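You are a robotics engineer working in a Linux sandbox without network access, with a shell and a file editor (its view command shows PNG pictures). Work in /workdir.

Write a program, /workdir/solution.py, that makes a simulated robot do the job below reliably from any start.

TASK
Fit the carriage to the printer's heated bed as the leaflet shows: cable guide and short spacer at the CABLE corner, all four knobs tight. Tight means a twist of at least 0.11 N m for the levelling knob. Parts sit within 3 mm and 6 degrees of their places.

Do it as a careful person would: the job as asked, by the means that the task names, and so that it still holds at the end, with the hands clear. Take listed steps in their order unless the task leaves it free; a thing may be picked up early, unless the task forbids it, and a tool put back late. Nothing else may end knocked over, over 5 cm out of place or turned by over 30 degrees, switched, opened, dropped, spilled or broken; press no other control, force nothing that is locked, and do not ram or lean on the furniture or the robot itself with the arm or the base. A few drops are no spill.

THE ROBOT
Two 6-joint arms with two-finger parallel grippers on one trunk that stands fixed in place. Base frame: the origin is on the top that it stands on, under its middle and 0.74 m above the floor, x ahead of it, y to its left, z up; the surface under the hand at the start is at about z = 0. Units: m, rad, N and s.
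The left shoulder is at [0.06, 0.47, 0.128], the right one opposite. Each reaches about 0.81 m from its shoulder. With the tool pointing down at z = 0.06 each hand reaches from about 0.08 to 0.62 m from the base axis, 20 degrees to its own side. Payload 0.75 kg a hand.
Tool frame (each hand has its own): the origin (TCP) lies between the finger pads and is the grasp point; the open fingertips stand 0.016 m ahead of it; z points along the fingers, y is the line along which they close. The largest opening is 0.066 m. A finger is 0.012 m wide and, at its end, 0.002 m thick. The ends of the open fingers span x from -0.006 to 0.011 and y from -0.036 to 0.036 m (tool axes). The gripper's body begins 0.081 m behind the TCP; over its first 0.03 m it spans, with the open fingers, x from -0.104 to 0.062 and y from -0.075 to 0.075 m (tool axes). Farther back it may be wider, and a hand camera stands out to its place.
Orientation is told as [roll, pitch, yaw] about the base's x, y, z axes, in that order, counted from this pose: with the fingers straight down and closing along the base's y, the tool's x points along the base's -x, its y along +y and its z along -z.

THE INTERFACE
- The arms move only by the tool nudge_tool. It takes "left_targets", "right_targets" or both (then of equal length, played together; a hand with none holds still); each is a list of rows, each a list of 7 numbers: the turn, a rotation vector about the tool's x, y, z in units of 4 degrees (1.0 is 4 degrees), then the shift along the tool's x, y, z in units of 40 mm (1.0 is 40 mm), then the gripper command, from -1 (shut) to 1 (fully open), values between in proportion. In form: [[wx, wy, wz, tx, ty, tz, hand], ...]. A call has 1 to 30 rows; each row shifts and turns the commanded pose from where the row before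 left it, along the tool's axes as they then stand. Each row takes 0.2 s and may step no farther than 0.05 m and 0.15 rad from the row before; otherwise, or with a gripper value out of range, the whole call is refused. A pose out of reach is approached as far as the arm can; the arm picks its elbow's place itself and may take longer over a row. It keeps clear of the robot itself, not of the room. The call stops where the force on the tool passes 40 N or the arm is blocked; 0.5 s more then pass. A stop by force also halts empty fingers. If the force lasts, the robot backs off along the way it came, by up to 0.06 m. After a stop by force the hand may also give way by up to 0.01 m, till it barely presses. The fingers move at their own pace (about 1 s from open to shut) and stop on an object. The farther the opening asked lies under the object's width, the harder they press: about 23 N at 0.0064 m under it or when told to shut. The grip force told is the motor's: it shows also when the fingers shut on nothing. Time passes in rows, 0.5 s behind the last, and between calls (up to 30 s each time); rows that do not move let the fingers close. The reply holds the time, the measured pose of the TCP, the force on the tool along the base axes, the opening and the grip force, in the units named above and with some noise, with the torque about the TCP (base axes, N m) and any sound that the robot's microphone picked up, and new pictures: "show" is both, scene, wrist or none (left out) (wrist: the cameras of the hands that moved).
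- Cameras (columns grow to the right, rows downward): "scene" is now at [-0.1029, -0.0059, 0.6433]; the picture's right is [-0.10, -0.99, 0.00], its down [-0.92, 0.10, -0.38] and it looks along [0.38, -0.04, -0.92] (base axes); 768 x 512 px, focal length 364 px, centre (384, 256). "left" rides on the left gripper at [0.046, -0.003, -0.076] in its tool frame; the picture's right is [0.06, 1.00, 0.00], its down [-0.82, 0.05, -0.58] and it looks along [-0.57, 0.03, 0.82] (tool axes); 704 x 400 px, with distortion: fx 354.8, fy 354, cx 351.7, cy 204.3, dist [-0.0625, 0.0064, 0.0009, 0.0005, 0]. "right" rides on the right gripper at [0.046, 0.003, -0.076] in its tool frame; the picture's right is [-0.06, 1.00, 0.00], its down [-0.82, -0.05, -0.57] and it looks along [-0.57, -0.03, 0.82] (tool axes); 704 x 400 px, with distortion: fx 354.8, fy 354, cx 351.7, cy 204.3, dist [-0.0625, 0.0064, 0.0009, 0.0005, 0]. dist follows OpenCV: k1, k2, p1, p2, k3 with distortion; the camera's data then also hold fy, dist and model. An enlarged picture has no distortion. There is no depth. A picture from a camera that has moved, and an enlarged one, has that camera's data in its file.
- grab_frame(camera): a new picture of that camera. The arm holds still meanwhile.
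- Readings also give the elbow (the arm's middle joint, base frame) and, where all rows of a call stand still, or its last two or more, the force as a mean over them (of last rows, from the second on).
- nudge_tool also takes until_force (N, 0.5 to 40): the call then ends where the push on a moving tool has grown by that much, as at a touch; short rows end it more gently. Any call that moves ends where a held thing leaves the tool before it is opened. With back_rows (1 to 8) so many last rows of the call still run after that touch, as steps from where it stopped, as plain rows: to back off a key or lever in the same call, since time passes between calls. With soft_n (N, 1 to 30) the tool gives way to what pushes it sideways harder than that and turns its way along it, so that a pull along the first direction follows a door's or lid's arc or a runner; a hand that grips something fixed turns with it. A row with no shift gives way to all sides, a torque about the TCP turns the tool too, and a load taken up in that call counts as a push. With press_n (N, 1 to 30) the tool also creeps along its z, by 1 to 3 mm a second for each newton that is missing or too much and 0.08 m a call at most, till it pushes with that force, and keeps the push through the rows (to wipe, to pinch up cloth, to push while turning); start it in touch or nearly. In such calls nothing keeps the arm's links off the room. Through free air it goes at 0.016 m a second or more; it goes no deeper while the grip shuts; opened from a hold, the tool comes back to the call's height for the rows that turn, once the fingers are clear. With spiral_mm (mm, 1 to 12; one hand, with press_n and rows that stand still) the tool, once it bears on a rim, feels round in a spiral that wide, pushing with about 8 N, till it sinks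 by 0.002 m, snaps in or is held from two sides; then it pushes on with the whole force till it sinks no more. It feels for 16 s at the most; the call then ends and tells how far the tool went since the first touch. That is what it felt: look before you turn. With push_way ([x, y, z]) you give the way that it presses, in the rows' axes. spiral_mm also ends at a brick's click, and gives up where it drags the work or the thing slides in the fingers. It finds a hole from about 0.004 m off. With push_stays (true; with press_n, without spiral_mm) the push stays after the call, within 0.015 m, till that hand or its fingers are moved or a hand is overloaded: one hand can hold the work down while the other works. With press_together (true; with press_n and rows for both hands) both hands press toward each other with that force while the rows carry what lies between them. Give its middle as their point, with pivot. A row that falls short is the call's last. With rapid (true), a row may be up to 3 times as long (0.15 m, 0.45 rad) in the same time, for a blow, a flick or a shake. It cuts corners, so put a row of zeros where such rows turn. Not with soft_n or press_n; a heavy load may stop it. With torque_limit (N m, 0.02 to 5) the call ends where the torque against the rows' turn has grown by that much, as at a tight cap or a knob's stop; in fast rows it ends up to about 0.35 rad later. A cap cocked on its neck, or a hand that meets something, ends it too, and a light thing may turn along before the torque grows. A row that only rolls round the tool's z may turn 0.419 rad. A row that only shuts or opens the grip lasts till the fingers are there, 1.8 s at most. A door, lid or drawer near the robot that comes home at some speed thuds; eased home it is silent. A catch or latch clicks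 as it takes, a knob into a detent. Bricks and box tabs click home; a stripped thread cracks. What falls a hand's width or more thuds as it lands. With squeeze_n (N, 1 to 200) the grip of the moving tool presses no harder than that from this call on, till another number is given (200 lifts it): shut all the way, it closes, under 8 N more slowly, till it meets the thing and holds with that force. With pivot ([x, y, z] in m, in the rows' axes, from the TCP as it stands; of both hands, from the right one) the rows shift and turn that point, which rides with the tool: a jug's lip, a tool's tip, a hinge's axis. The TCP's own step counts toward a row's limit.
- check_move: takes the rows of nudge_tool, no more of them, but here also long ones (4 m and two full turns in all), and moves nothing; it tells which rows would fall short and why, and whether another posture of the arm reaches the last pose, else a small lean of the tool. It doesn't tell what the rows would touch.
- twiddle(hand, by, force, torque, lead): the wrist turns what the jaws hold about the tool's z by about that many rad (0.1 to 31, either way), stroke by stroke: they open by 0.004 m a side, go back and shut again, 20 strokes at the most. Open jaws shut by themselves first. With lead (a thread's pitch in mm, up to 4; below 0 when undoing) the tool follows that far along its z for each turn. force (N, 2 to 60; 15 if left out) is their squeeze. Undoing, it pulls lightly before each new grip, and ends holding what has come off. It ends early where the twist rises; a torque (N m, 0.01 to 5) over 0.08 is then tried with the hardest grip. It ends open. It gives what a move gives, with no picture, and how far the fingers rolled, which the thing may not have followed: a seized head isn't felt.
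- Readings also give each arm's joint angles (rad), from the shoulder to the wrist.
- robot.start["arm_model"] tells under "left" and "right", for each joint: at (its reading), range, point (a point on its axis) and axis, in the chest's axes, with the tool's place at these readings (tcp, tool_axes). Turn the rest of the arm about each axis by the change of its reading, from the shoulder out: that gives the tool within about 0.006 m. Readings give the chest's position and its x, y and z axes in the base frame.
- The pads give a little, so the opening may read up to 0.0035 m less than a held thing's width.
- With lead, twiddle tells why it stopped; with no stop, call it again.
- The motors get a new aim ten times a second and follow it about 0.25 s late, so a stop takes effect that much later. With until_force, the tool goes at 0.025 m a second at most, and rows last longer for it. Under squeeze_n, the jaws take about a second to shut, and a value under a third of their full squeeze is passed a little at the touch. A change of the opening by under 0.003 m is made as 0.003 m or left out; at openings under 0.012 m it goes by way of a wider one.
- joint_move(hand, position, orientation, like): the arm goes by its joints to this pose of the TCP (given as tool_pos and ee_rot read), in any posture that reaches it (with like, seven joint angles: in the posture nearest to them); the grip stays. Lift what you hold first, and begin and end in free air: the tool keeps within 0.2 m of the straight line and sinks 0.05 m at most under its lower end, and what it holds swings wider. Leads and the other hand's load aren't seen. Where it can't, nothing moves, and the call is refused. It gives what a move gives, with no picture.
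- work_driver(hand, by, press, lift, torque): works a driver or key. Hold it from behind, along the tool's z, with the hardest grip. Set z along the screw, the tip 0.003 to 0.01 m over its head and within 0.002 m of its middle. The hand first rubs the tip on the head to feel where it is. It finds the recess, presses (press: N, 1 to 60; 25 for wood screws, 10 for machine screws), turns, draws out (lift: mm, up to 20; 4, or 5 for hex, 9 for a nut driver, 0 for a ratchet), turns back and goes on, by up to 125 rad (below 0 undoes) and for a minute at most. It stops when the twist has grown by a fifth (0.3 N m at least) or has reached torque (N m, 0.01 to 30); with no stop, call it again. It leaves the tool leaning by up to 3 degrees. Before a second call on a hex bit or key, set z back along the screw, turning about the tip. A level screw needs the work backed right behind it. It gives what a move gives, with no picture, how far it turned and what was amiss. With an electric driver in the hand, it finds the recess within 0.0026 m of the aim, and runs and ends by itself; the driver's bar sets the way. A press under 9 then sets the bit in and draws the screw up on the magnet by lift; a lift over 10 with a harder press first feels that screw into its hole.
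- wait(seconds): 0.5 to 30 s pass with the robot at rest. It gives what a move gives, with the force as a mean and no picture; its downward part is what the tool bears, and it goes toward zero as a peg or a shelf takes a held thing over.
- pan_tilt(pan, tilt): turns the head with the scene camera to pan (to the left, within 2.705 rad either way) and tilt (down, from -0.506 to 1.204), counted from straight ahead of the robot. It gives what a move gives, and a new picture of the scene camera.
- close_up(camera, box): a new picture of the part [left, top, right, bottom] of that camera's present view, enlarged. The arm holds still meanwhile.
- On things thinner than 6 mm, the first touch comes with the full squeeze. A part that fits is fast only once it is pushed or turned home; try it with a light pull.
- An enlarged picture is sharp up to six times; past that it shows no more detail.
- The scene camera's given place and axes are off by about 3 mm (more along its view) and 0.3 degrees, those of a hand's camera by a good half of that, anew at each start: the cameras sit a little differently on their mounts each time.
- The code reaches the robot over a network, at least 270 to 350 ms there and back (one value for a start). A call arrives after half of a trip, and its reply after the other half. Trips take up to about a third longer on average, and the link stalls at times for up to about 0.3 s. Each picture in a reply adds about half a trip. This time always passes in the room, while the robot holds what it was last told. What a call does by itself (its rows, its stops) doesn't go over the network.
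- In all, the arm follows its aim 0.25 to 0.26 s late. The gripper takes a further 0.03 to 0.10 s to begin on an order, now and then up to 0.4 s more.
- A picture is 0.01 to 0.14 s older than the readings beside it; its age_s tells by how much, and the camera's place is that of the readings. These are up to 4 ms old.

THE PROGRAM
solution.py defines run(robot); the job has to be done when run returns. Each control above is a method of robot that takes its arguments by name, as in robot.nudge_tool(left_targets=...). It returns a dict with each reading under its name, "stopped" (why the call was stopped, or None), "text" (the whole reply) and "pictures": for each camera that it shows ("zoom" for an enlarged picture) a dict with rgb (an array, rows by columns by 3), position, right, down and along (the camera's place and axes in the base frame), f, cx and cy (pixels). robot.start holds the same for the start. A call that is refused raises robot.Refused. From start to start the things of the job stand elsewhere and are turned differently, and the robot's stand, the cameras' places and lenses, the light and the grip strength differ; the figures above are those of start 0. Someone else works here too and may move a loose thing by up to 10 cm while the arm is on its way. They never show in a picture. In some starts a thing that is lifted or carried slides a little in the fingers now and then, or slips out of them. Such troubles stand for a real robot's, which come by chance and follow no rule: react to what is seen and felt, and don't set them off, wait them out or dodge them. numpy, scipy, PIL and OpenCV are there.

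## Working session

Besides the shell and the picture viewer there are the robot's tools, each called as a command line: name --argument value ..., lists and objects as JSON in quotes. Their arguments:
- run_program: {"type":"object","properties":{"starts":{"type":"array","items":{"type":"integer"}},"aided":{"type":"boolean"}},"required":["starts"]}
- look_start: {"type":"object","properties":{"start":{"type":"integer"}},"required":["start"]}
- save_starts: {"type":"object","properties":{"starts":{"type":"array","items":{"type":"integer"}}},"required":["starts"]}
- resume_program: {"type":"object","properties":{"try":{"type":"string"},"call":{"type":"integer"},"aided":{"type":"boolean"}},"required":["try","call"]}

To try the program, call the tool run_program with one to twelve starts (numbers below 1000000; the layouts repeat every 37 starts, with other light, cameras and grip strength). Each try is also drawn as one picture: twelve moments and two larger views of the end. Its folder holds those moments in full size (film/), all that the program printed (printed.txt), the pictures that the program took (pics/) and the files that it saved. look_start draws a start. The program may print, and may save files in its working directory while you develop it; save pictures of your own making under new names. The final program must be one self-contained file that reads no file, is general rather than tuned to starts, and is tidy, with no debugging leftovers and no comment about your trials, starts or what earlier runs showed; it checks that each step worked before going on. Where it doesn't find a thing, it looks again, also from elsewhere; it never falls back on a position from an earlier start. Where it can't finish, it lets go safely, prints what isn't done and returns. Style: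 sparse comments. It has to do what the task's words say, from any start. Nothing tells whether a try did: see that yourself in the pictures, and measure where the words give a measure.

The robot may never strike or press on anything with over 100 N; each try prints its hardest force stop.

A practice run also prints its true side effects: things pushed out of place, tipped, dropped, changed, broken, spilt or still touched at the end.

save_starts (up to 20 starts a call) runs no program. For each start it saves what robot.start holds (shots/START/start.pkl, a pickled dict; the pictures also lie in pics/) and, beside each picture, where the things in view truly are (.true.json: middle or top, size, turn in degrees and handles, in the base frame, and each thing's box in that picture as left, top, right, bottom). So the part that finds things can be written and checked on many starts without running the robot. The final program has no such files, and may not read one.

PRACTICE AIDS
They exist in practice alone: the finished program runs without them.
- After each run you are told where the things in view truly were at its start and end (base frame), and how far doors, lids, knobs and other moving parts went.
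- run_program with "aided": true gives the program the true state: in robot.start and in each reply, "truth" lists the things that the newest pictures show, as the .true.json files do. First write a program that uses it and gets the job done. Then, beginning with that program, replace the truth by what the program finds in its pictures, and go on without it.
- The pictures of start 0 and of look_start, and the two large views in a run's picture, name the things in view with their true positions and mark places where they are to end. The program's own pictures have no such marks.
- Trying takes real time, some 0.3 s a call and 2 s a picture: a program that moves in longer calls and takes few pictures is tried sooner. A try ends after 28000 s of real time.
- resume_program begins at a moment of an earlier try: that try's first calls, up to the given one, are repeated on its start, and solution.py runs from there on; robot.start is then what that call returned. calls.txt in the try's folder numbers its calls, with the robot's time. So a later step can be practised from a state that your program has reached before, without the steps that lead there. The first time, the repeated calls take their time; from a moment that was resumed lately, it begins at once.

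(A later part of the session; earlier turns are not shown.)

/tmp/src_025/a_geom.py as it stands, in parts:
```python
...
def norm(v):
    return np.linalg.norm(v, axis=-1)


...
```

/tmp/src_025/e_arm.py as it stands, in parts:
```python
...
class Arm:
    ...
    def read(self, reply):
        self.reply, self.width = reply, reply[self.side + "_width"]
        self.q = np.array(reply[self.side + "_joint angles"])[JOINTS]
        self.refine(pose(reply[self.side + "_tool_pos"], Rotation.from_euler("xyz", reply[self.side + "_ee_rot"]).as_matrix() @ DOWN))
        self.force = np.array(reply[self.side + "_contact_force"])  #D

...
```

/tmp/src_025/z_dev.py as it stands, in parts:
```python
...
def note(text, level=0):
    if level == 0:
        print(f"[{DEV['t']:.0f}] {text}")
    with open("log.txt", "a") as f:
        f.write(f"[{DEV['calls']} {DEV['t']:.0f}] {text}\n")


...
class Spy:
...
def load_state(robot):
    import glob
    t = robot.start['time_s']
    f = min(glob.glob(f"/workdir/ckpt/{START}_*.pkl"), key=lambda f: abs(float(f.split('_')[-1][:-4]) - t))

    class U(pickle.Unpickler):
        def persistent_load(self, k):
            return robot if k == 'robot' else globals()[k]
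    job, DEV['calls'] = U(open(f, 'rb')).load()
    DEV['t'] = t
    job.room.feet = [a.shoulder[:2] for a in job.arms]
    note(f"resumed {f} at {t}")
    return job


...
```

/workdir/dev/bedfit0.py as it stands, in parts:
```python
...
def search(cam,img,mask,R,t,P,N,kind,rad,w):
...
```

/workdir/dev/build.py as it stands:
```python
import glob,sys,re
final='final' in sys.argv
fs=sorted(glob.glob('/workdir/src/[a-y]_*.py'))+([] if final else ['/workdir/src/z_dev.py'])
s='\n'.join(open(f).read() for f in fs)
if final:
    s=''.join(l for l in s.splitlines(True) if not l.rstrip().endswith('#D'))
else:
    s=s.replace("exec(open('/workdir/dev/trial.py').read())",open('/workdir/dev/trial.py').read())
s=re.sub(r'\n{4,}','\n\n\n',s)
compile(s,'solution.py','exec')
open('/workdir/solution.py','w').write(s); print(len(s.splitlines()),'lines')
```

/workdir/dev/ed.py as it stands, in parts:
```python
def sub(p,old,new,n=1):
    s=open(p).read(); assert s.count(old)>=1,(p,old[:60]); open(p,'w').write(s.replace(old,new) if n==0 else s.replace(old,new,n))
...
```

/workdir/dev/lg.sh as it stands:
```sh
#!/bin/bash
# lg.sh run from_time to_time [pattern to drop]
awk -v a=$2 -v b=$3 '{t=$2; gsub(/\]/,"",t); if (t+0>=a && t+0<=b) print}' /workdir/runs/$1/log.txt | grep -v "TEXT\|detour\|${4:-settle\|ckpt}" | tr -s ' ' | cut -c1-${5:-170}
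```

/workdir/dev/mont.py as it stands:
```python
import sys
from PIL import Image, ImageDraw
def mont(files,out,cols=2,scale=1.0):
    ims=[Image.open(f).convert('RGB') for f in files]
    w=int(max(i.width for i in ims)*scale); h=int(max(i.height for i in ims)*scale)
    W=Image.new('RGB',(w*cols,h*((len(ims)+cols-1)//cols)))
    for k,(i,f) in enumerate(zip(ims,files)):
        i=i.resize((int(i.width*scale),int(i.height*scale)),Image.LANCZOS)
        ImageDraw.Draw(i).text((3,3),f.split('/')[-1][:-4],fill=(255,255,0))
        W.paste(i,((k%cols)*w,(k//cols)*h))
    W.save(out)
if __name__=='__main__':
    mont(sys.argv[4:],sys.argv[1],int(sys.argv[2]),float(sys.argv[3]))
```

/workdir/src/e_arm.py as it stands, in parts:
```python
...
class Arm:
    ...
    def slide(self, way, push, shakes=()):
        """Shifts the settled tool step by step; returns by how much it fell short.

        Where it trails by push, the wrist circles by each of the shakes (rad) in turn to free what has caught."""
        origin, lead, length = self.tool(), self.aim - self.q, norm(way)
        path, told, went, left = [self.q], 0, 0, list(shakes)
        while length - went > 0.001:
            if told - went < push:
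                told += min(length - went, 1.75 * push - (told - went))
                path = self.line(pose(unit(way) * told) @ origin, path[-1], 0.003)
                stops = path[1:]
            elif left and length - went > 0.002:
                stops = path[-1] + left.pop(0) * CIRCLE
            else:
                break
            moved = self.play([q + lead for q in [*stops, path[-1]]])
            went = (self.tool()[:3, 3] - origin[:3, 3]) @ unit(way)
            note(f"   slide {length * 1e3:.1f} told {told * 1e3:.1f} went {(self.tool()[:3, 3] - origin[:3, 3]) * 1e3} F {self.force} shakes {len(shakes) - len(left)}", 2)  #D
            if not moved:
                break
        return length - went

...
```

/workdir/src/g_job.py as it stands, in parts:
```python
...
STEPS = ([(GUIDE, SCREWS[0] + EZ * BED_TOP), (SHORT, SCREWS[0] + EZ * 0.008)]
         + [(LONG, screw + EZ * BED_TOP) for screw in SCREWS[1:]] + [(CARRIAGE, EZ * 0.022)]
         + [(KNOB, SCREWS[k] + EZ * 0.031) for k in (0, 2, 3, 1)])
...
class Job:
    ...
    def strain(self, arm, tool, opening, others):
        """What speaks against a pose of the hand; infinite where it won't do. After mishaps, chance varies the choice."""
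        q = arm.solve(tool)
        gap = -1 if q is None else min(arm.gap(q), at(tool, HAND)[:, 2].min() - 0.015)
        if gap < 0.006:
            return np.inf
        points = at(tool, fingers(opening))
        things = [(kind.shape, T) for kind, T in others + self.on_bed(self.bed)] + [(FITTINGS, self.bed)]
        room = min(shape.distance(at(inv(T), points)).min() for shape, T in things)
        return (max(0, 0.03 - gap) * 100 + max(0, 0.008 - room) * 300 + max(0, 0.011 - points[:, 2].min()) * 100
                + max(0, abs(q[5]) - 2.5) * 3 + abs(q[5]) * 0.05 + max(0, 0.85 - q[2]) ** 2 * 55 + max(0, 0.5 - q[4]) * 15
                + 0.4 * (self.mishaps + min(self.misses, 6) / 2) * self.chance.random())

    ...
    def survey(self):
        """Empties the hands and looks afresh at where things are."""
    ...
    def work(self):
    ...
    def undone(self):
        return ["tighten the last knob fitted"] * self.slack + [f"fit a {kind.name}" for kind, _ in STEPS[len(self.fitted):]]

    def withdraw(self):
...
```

```bash
cd /workdir && grep "passed its limit at" runs/01[6-9]*/log.txt runs/02[45]*/log.txt | sed 's/log.txt:/ /; s/STOPPED stopped in//; s/hand): the force on the tool passed its limit at//; s/(the readings.*//' | awk '$(NF-1)>41' | tr -s ' '; sh dev/lg.sh 025_start58 1470 1500 'settle\|snug' 160; sh dev/lg.sh 025_start86 1035 1060 'settle\|snug' 160; grep -E "^(46[8-9]|47[0-3]|72[2-8]) " runs/025_start58/moves.txt | cut -c1-200;  python3 dev/mont.py /tmp/m.png 2 0.9 runs/025_start58/ov/0465_spot.jpg runs/025_start58/ov/0469_spot.jpg $(ls runs/025_start58/ov/07[12]*_spot.jpg | tail -2)
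```

```text
runs/016_start10/ [138 261] row 6 (right 44 N 
runs/016_start10/ [144 272] row 7 (right 42 N 
runs/017_start4/ [691 1301] row 9 (right 47 N 
runs/017_start4/ [693 1305] row 8 (right 43 N 
runs/017_start4/ [695 1308] row 8 (right 47 N 
runs/017_start4/ [697 1312] row 8 (right 42 N 
runs/019_start21/ [747 1444] row 3 (left 54 N 
runs/019_start41/ [1080 2045] row 3 (right 46 N 
runs/019_start41/ [1100 2084] row 4 (right 44 N 
runs/019_start41/ [1116 2113] row 4 (right 42 N 
runs/019_start41/ [1226 2341] row 10 (right 44 N 
runs/019_start41/ [1311 2514] row 3 (right 51 N 
runs/019_start41/ [1324 2534] row 4 (right 45 N 
runs/019_start41/ [1345 2579] row 10 (right 42 N 
runs/019_start41/ [1420 2726] row 10 (right 42 N 
runs/019_start41/ [1489 2854] row 4 (right 44 N 
runs/019_start41/ [1510 2899] row 10 (right 43 N 
runs/019_start41/ [1553 2983] row 3 (right 43 N 
runs/019_start41/ [1593 3064] row 10 (right 42 N 
runs/019_start41/ [1667 3222] row 2 (right 47 N 
runs/019_start41/ [1690 3267] row 2 (right 49 N 
runs/019_start41/ [1720 3331] row 3 (right 50 N 
runs/019_start41/ [1757 3413] row 3 (right 43 N 
runs/019_start41/ [1794 3494] row 3 (right 48 N 
runs/019_start41/ [2018 3934] row 4 (right 42 N 
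runs/019_start41/ [2052 4003] row 3 (right 44 N 
runs/025_start58/ [472 935] row 3 (left 57 N 
runs/025_start58/ [726 1489] row 3 (left 47 N 
runs/025_start86/ [537 1051] row 2 (left 42 N 
[717 1473] spot knob 1.00 [188.44 295.02 8.33] tilt 30.1 moved [ 7.54 -2.1 -1.62]
[717 1473] knob by left cost 3.32 lean 0.00 direct False
[722 1482] spot knob 0.83 [188.27 294.99 7.58] tilt 29.9 moved [-0.15 -0.09 -0.73]
[722 1482] pick miss [ 1.29 -0.28 17.34]
[723 1484] slide 17.3 told 7.0 went [ 2.56 -0.07 -5.76] F [-2.1 -1.7 5.8] shakes 0
[724 1486] slide 17.3 told 13.3 went [ 5.53 -0.39 -12.52] F [-1.7 -1.2 6.9] shakes 0
[725 1487] slide 17.3 told 17.0 went [ 5.29 -1.1 -13.25] F [-16. 4.4 28.4] shakes 0
[726 1489] STOPPED stopped in row 3 (left hand): the force on the tool passed its limit at 47 N (the readings are from after the stop); the commanded pose is no
[727 1490] slide 17.3 told 20.2 went [ 5. -0.99 -12.75] F [ 2.6 0.2 -7.6] shakes 0
[728 1492] gripped 0.0378 held [ 5.06 0. 20.4 ] tilt 0.9
[730 1494] sight held 0.77 moved [ 0.19 -0.13 -0.1 ] [ 0.93 1.3 -0.01] width 0.0378
[730 1494] rest 0.38 of 9 [-0.07 0. 0. ]
[533 1044] spot knob 0.83 [ 99.23 269.12 1.92] tilt 0.1 moved [ 0.55 0.18 -1.35]
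[533 1044] pick miss [ 0.81 -0.08 18.08]
[534 1046] slide 18.1 told 7.0 went [-1.05 -0.33 -7.18] F [ 1.3 -0.9 7.3] shakes 0
[535 1048] slide 18.1 told 14.2 went [ -0.98 -0.27 -14.37] F [ 0.6 -0.2 6.1] shakes 0
[536 1049] slide 18.1 told 17.9 went [ -0.88 -0.77 -15.48] F [ 1.6 4.6 25.9] shakes 0
[537 1051] STOPPED stopped in row 2 (left hand): the force on the tool passed its limit at 42 N (the readings are from after the stop); the commanded pose is no
[538 1052] slide 18.1 told 20.5 went [ -1.28 0.04 -14.88] F [-1.5 1.8 -7. ] shakes 0
[539 1053] gripped 0.0383 held [ 3.93 0. 19.51] tilt 0.2
[541 1055] sight held 0.83 moved [-0.21 0.09 -0.07] [ 0.13 0.18 -0. ] width 0.0383
468 929.9 left p [169.23 291.71  40.62] q [ 1.5  -0.29  2.68 -0.72  0.91  0.32] lead [ 2.15  6.85 -3.42  3.8   4.31  1.87] F [0.8, -0.4, 6.9] M [0.26, -0.16, 0.04] w 0.058 
470 932.2 left p [171.71 291.43  34.95] q [ 1.49 -0.27  2.69 -0.74  0.88  0.33] lead [-1.03  8.7  -1.68 -3.09  0.87  5.47] F [-1.3, -1.6, 6.7] M [0.28, -0.1, 0.19] w 0.058 
471 933.9 left p [174.15 290.77  29.47] q [ 1.47 -0.24  2.69 -0.76  0.85  0.35] lead [-3.04  6.76  0.35 -6.81  0.34  6.45] F [-2.6, -1.4, 8.9] M [0.26, 0.01, 0.18] w 0.058 
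723 1484.2 left p [174.53 292.32  35.59] q [ 1.48 -0.27  2.69 -0.75  0.88  1.12] lead [-4.23  9.13 -0.65 -0.86 -4.08 -0.79] F [-2.1, -1.7, 5.8] M [0.29, -0.09, 0.18] w 0.058 
724 1485.8 left p [177.5  292.    28.84] q [ 1.46 -0.24  2.7  -0.78  0.85  1.15] lead [-5.8   2.11 -1.37  3.59 -0.15 -7.29] F [-1.7, -1.2, 6.9] M [0.27, -0.12, 0.23] w 0.058 
725 1487.3 left p [177.27 291.29  28.1 ] q [ 1.46 -0.24  2.7  -0.78  0.84  1.15] lead [-13.88  15.47   1.37 -12.77  -9.63   7.06] F [-16.0, 4.4, 28.4] M [-0.04, 0.9, -0.05] w 0.0564 
728 1492.4 left p [177.45 290.39  29.64] q [ 1.46 -0.24  2.7  -0.79  0.84  1.14] lead [ -2.62 -15.44  -8.41   1.52   1.69  -1.  ] F [0.2, -2.2, 0.5] M [0.07, 0.0, 0.09] w 0.0378 
```

View /tmp/m.png

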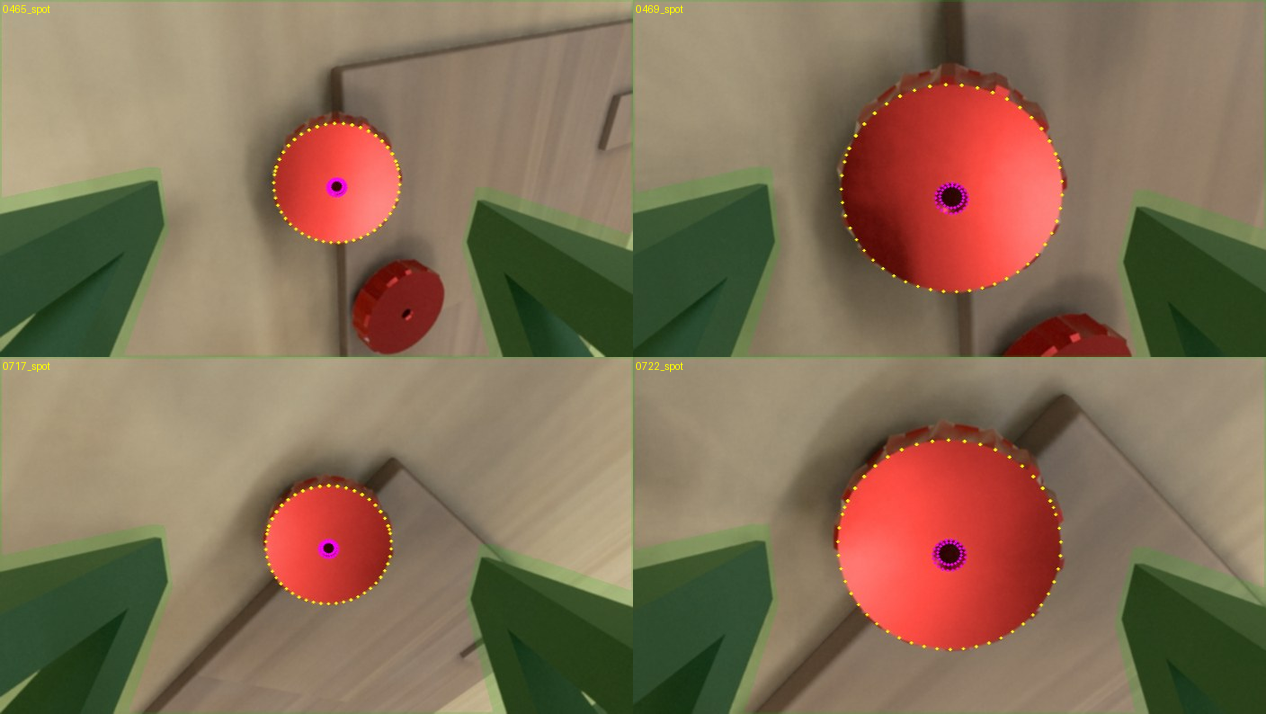

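```bash
cd /workdir && python3 - <<'E'
import glob,re,numpy as np
lags=[];ends=[]
for f in sorted(glob.glob('/workdir/runs/02[45]*/log.txt')):
    L=[l for l in open(f) if not re.search('TEXT|settle|detour',l)]
    for i,l in enumerate(L):
        if 'pick miss' in l and 'slide' in L[i+1]:
            j=i+1; S=[]
            while 'slide' in L[j] or 'STOPPED' in L[j]:
                m=re.search(r'slide (\S+) told (\S+) went \[(.*?)\] F \[(.*?)\]',L[j])
                if m: S.append((float(m[1]),float(m[2]),np.linalg.norm(np.array(m[3].split(),float)),np.linalg.norm(np.array(m[4].split(),float))))
                j+=1
            for s in S[:2]: lags.append((s[1]-s[2],f.split('/')[3],l.split()[0],s))
            ends.append((S[-1][0]-S[-1][2],max(s[3] for s in S),len(S),f.split('/')[3],l.split()[0]))
x=np.array([l[0] for l in lags]); print(len(x),np.percentile(x,[1,10,50,90,99,100]).round(2))
for l in sorted(lags,reverse=True)[:6]: print(l[1:3],np.round(l[3],1))
print(np.percentile([e[0] for e in ends],[1,10,50,90,99,100]).round(2),np.percentile([e[1] for e in ends],[50,90,99,100]).round(1))
for e in sorted(ends,reverse=True)[:10]: print(np.round(e[:3],1),e[3:])
E
```

```text
834 [-2.25 -0.53  0.4   1.47  2.7   3.54]
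('024_start78', '[114') [15.7 10.9  7.4  6.7]
('025_start47', '[494') [15.  11.   7.6  7.4]
('024_start78', '[458') [16.3 12.7  9.4  8.1]
('025_start47', '[601') [18.2 12.4  9.3  5.9]
('024_start78', '[114') [15.7  7.   4.   6.7]
('025_start39', '[698') [14.8 12.6  9.7  6.2]
[-1.69 -0.77 -0.04  0.61  3.14  6.18] [ 6.8  7.8 21.2 32.9]
[6.2 9.7 3. ] ('025_start58', '[469')
[ 3.6 32.9  4. ] ('025_start58', '[722')
[ 3.4 20.1  4. ] ('025_start45', '[175')
[ 3.3 19.4  4. ] ('024_start78', '[156')
[ 3.2 26.4  4. ] ('025_start86', '[533')
[ 3.  10.9  4. ] ('025_start53', '[277')
[2.9 8.6 4. ] ('024_start115', '[185')
[1.  6.7 3. ] ('024_start52', '[34')
[0.9 4.8 3. ] ('025_start53', '[369')
[0.9 7.1 3. ] ('025_start54', '[202')
```

```bash
cd /workdir && python3 - <<'E'
exec(open('dev/ed.py').read())
sub(Ef,'1.75 * push - (told - went)','push + 0.0018 - (told - went)')
sub(G,'''        return (max(0, 0.03 - gap) * 100 + max(0, 0.008 - room) * 300 + max(0, 0.011 - points[:, 2].min()) * 100
''','''        low = points[:, 2].min()
        return (max(0, 0.03 - gap) * 100 + max(0, 0.008 - room) * 300 + max(0, 0.011 - low) * 100 + max(0, -low) * 1000
''')
sub('/workdir/src/z_dev.py','''    job.room.feet = [a.shoulder[:2] for a in job.arms]
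''','''    if abs(float(f.split('_')[-1][:-4]) - t) > 3:
        for a in job.arms:
            a.read(robot.start); a.parked = False; a.opening = 0 if a.width < 0.002 else a.opening
        job.survey()
''')
E
cat > dev/trial.py <<'E'

def run(robot):
    robot = Spy(robot)
    try:
        job = load_state(robot)
        del STEPS[6:]
        job.work()
        job.withdraw()
        note(f"undone {job.undone()}")
    except Exception:
        note(traceback.format_exc(), 1); note(' | '.join(traceback.format_exc().splitlines()[-4:])[-200:])
E
python3 dev/build.py; sed -n '254p;286,292p' runs/025_start74/calls.txt
```

```text
1790 lines
254 450.7 s wait
286 512.1 s nudge_tool
287 513.2 s joint_move
288 514.5 s nudge_tool
289 515.5 s joint_move
290 519.1 s nudge_tool
291 520.4 s pan_tilt
292 521.4 s close_up
```

resume_program --try "025_start74" --call 290

```text
start 74: the program ran to its end; ended at 602 s after 51 calls; force stops 2, the hardest at 40 N; side effects: none; picture: runs/026_start74/film.png
truly, at the start (base frame, m): heated bed middle [0.213, 0.011, 0.019], turned -85.0 degrees; cable guide middle [0.324, 0.37, 0.015], turned 154.0 degrees; short spacer middle [0.227, 0.368, 0.015], turned 112.0 degrees; long spacer middle [0.234, 0.304, 0.017], turned -79.0 degrees; long spacer middle [0.243, 0.215, 0.017], turned -1.0 degrees; long spacer middle [0.22, 0.185, 0.017], turned -92.0 degrees; bed carriage middle [0.225, -0.272, 0.018], turned 85.0 degrees; levelling knob middle [0.161, 0.343, 0.015], turned -92.0 degrees; levelling knob middle [0.118, 0.269, 0.013], turned 28.0 degrees; levelling knob middle [0.167, 0.17, 0.015], turned 112.0 degrees; levelling knob middle [0.301, 0.21, 0.015], turned 15.0 degrees; model kit box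 middle [0.52, -0.43, 0.035], turned -96.0 degrees; spacer board middle [0.223, 0.266, 0.006], turned -92.0 degrees; carriage board middle [0.235, -0.231, 0.004], turned -87.0 degrees; leaflet middle [0.485, -0.055, 0.133], turned -99.0 degrees
truly, at the end (base frame, m): heated bed middle [0.212, 0.01, 0.019], turned -85.0 degrees; cable guide middle [0.296, 0.092, 0.01], turned -85.0 degrees; short spacer middle [0.281, 0.091, 0.015], turned -14.0 degrees; long spacer middle [0.13, 0.079, 0.014], turned -71.0 degrees; long spacer middle [0.293, -0.058, 0.014], turned 116.0 degrees; bed carriage middle [0.212, 0.011, 0.033], turned 95.0 degrees; levelling knob middle [0.161, 0.343, 0.015], turned -92.0 degrees; levelling knob middle [0.118, 0.269, 0.013], turned 28.0 degrees; levelling knob middle [0.167, 0.17, 0.015], turned 112.0 degrees; levelling knob middle [0.302, 0.21, 0.015], turned 15.0 degrees; spacer board middle [0.223, 0.266, 0.006], turned -92.0 degrees; model kit box middle [0.52, -0.43, 0.035], turned -96.0 degrees; carriage board middle [0.235, -0.231, 0.004], turned -87.0 degrees
[524] resumed /workdir/ckpt/74_450.7.pkl at 519.1
[602] undone []
```

resume_program --try "025_start74" --call 254

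```text
start 74: the program ran to its end; ended at 584 s after 74 calls; force stops 2, the hardest at 40 N; side effects: none; picture: runs/027_start74/film.png
truly, at the start (base frame, m): heated bed middle [0.213, 0.011, 0.019], turned -85.0 degrees; cable guide middle [0.324, 0.37, 0.015], turned 154.0 degrees; short spacer middle [0.227, 0.368, 0.015], turned 112.0 degrees; long spacer middle [0.234, 0.304, 0.017], turned -79.0 degrees; long spacer middle [0.243, 0.215, 0.017], turned -1.0 degrees; long spacer middle [0.22, 0.185, 0.017], turned -92.0 degrees; bed carriage middle [0.225, -0.272, 0.018], turned 85.0 degrees; levelling knob middle [0.161, 0.343, 0.015], turned -92.0 degrees; levelling knob middle [0.118, 0.269, 0.013], turned 28.0 degrees; levelling knob middle [0.167, 0.17, 0.015], turned 112.0 degrees; levelling knob middle [0.301, 0.21, 0.015], turned 15.0 degrees; model kit box middle [0.52, -0.43, 0.035], turned -96.0 degrees; spacer board middle [0.223, 0.266, 0.006], turned -92.0 degrees; carriage board middle [0.235, -0.231, 0.004], turned -87.0 degrees; leaflet middle [0.485, -0.055, 0.133], turned -99.0 degrees
truly, at the end (base frame, m): heated bed middle [0.212, 0.01, 0.019], turned -85.0 degrees; cable guide middle [0.296, 0.092, 0.01], turned -85.0 degrees; short spacer middle [0.28, 0.091, 0.015], turned -11.0 degrees; long spacer middle [0.13, 0.079, 0.014], turned -71.0 degrees; long spacer middle [0.293, -0.058, 0.014], turned 113.0 degrees; bed carriage middle [0.211, 0.011, 0.033], turned 94.0 degrees; levelling knob middle [0.161, 0.343, 0.015], turned -92.0 degrees; levelling knob middle [0.118, 0.269, 0.013], turned 28.0 degrees; levelling knob middle [0.167, 0.17, 0.015], turned 112.0 degrees; levelling knob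 middle [0.302, 0.21, 0.015], turned 15.0 degrees; spacer board middle [0.223, 0.266, 0.006], turned -92.0 degrees; model kit box middle [0.52, -0.43, 0.035], turned -96.0 degrees; carriage board middle [0.235, -0.231, 0.004], turned -87.0 degrees
[451] resumed /workdir/ckpt/74_450.7.pkl at 450.7
[495] Looking again: the carriage has slid to the fingertips.
[584] undone []
```

```bash
cd /workdir && cat runs/02[45]*/log.txt | grep TEXT | sed 's/.*TEXT //' | sed 's/[-0-9.]\+/#/g' | cut -c1-170 | sort | uniq -c | sort -rn | head -20; python3 - <<'E'
import glob,re,numpy as np
out=[]
for f in sorted(glob.glob('/workdir/runs/02[45]*/log.txt')):
    L=open(f).read().splitlines(); tw=[]; row=[]
    for i,l in enumerate(L):
        m=re.search(r'snug q6 (\S+) lead (\S+) twist (\S+)',l)
        if m: tw.append(float(m[3]))
        m=re.search(r'rolled to \S+ turned (\S+)',l)
        if m: last=(float(m[1]),tw); tw=[]
        if re.search(r'ckpt (7|8|9|10) False',l): row.append(f"{last[0]:.0f}:{np.mean(last[1][-3:]):.2f}/{max(last[1]):.2f}/{len(last[1])}")
    print(f.split('/')[3],*row)
E
```

```text
      2 right hand out of reach, approached as far as the arm can: row # (row #: the arm would meet the robot's body; short by # m and # rad)
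024_start112 39:0.22/0.27/5 39:0.23/0.26/8 38:0.26/0.30/3 38:0.24/0.29/5
024_start115 39:0.27/0.30/9 39:0.23/0.29/3 38:0.24/0.27/5 38:0.22/0.28/3
024_start116 39:0.25/0.31/5 38:0.21/0.26/4 38:0.26/0.30/3 38:0.23/0.28/5
024_start43 39:0.25/0.29/9 38:0.22/0.24/6 38:0.21/0.26/3 38:0.25/0.32/5
024_start44 39:0.24/0.27/5 38:0.24/0.27/5 38:0.22/0.28/3 38:0.23/0.28/3
024_start46 39:0.22/0.24/6 38:0.23/0.26/6 38:0.24/0.28/4 38:0.21/0.26/3
024_start48 39:0.22/0.25/8 38:0.27/0.33/3 38:0.23/0.26/5 38:0.25/0.33/3
024_start52 38:0.23/0.25/7 39:0.22/0.31/4 39:0.23/0.28/7 38:0.23/0.25/3
024_start55 38:0.23/0.28/3 38:0.21/0.25/4 38:0.23/0.29/3 39:0.23/0.28/6
024_start57 39:0.21/0.24/5 38:0.25/0.27/3 38:0.22/0.29/3 38:0.26/0.28/3
024_start78 39:0.22/0.24/10 38:0.24/0.31/6 39:0.27/0.31/3 38:0.26/0.32/3
024_start88 38:0.29/0.35/3 39:0.21/0.25/4 38:0.23/0.25/5
025_start125 38:0.23/0.25/5 39:0.22/0.25/4 39:0.22/0.25/4 38:0.22/0.24/3 38:0.24/0.29/3
025_start39 39:0.24/0.27/8 38:0.23/0.28/9 38:0.23/0.28/3 38:0.22/0.23/4
025_start45 39:0.24/0.33/5 38:0.23/0.24/3 38:0.24/0.31/3 39:0.24/0.26/4
025_start47 39:0.24/0.26/10 38:0.23/0.26/6 39:0.22/0.24/7 38:0.21/0.23/3
025_start50 39:0.21/0.24/4 38:0.24/0.33/4 38:0.27/0.29/3 38:0.26/0.30/3
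025_start53 38:0.25/0.28/9 38:0.22/0.29/7 38:0.28/0.30/3 38:0.21/0.28/6
025_start54 38:0.21/0.28/3 39:0.24/0.31/3 39:0.27/0.38/4 38:0.25/0.31/3
025_start56 39:0.23/0.29/9 39:0.23/0.26/5 38:0.27/0.27/3 38:0.23/0.26/3
025_start58 39:0.22/0.23/7 38:0.22/0.23/4 38:0.24/0.26/4 39:0.29/0.31/3
025_start74
025_start77 39:0.23/0.23/5 38:0.23/0.29/10 38:0.27/0.30/3 38:0.23/0.27/4
025_start86 39:0.22/0.26/5 38:0.27/0.33/3 39:0.22/0.27/6 38:0.26/0.28/3
```

```bash
cd /workdir && cp dev/trial_main.py dev/trial.py && rm -rf ckpt_019 && mkdir -p ckpt_025 && mv ckpt/* ckpt_025/ && python3 dev/build.py final && python3 dev/lint.py && python3 dev/build.py && cp -r src /tmp/src_028
```

```text
1649 lines
undefined []
unused []
attrs never read set()
lines 1649 longest 139 over 130: 10
1813 lines
```

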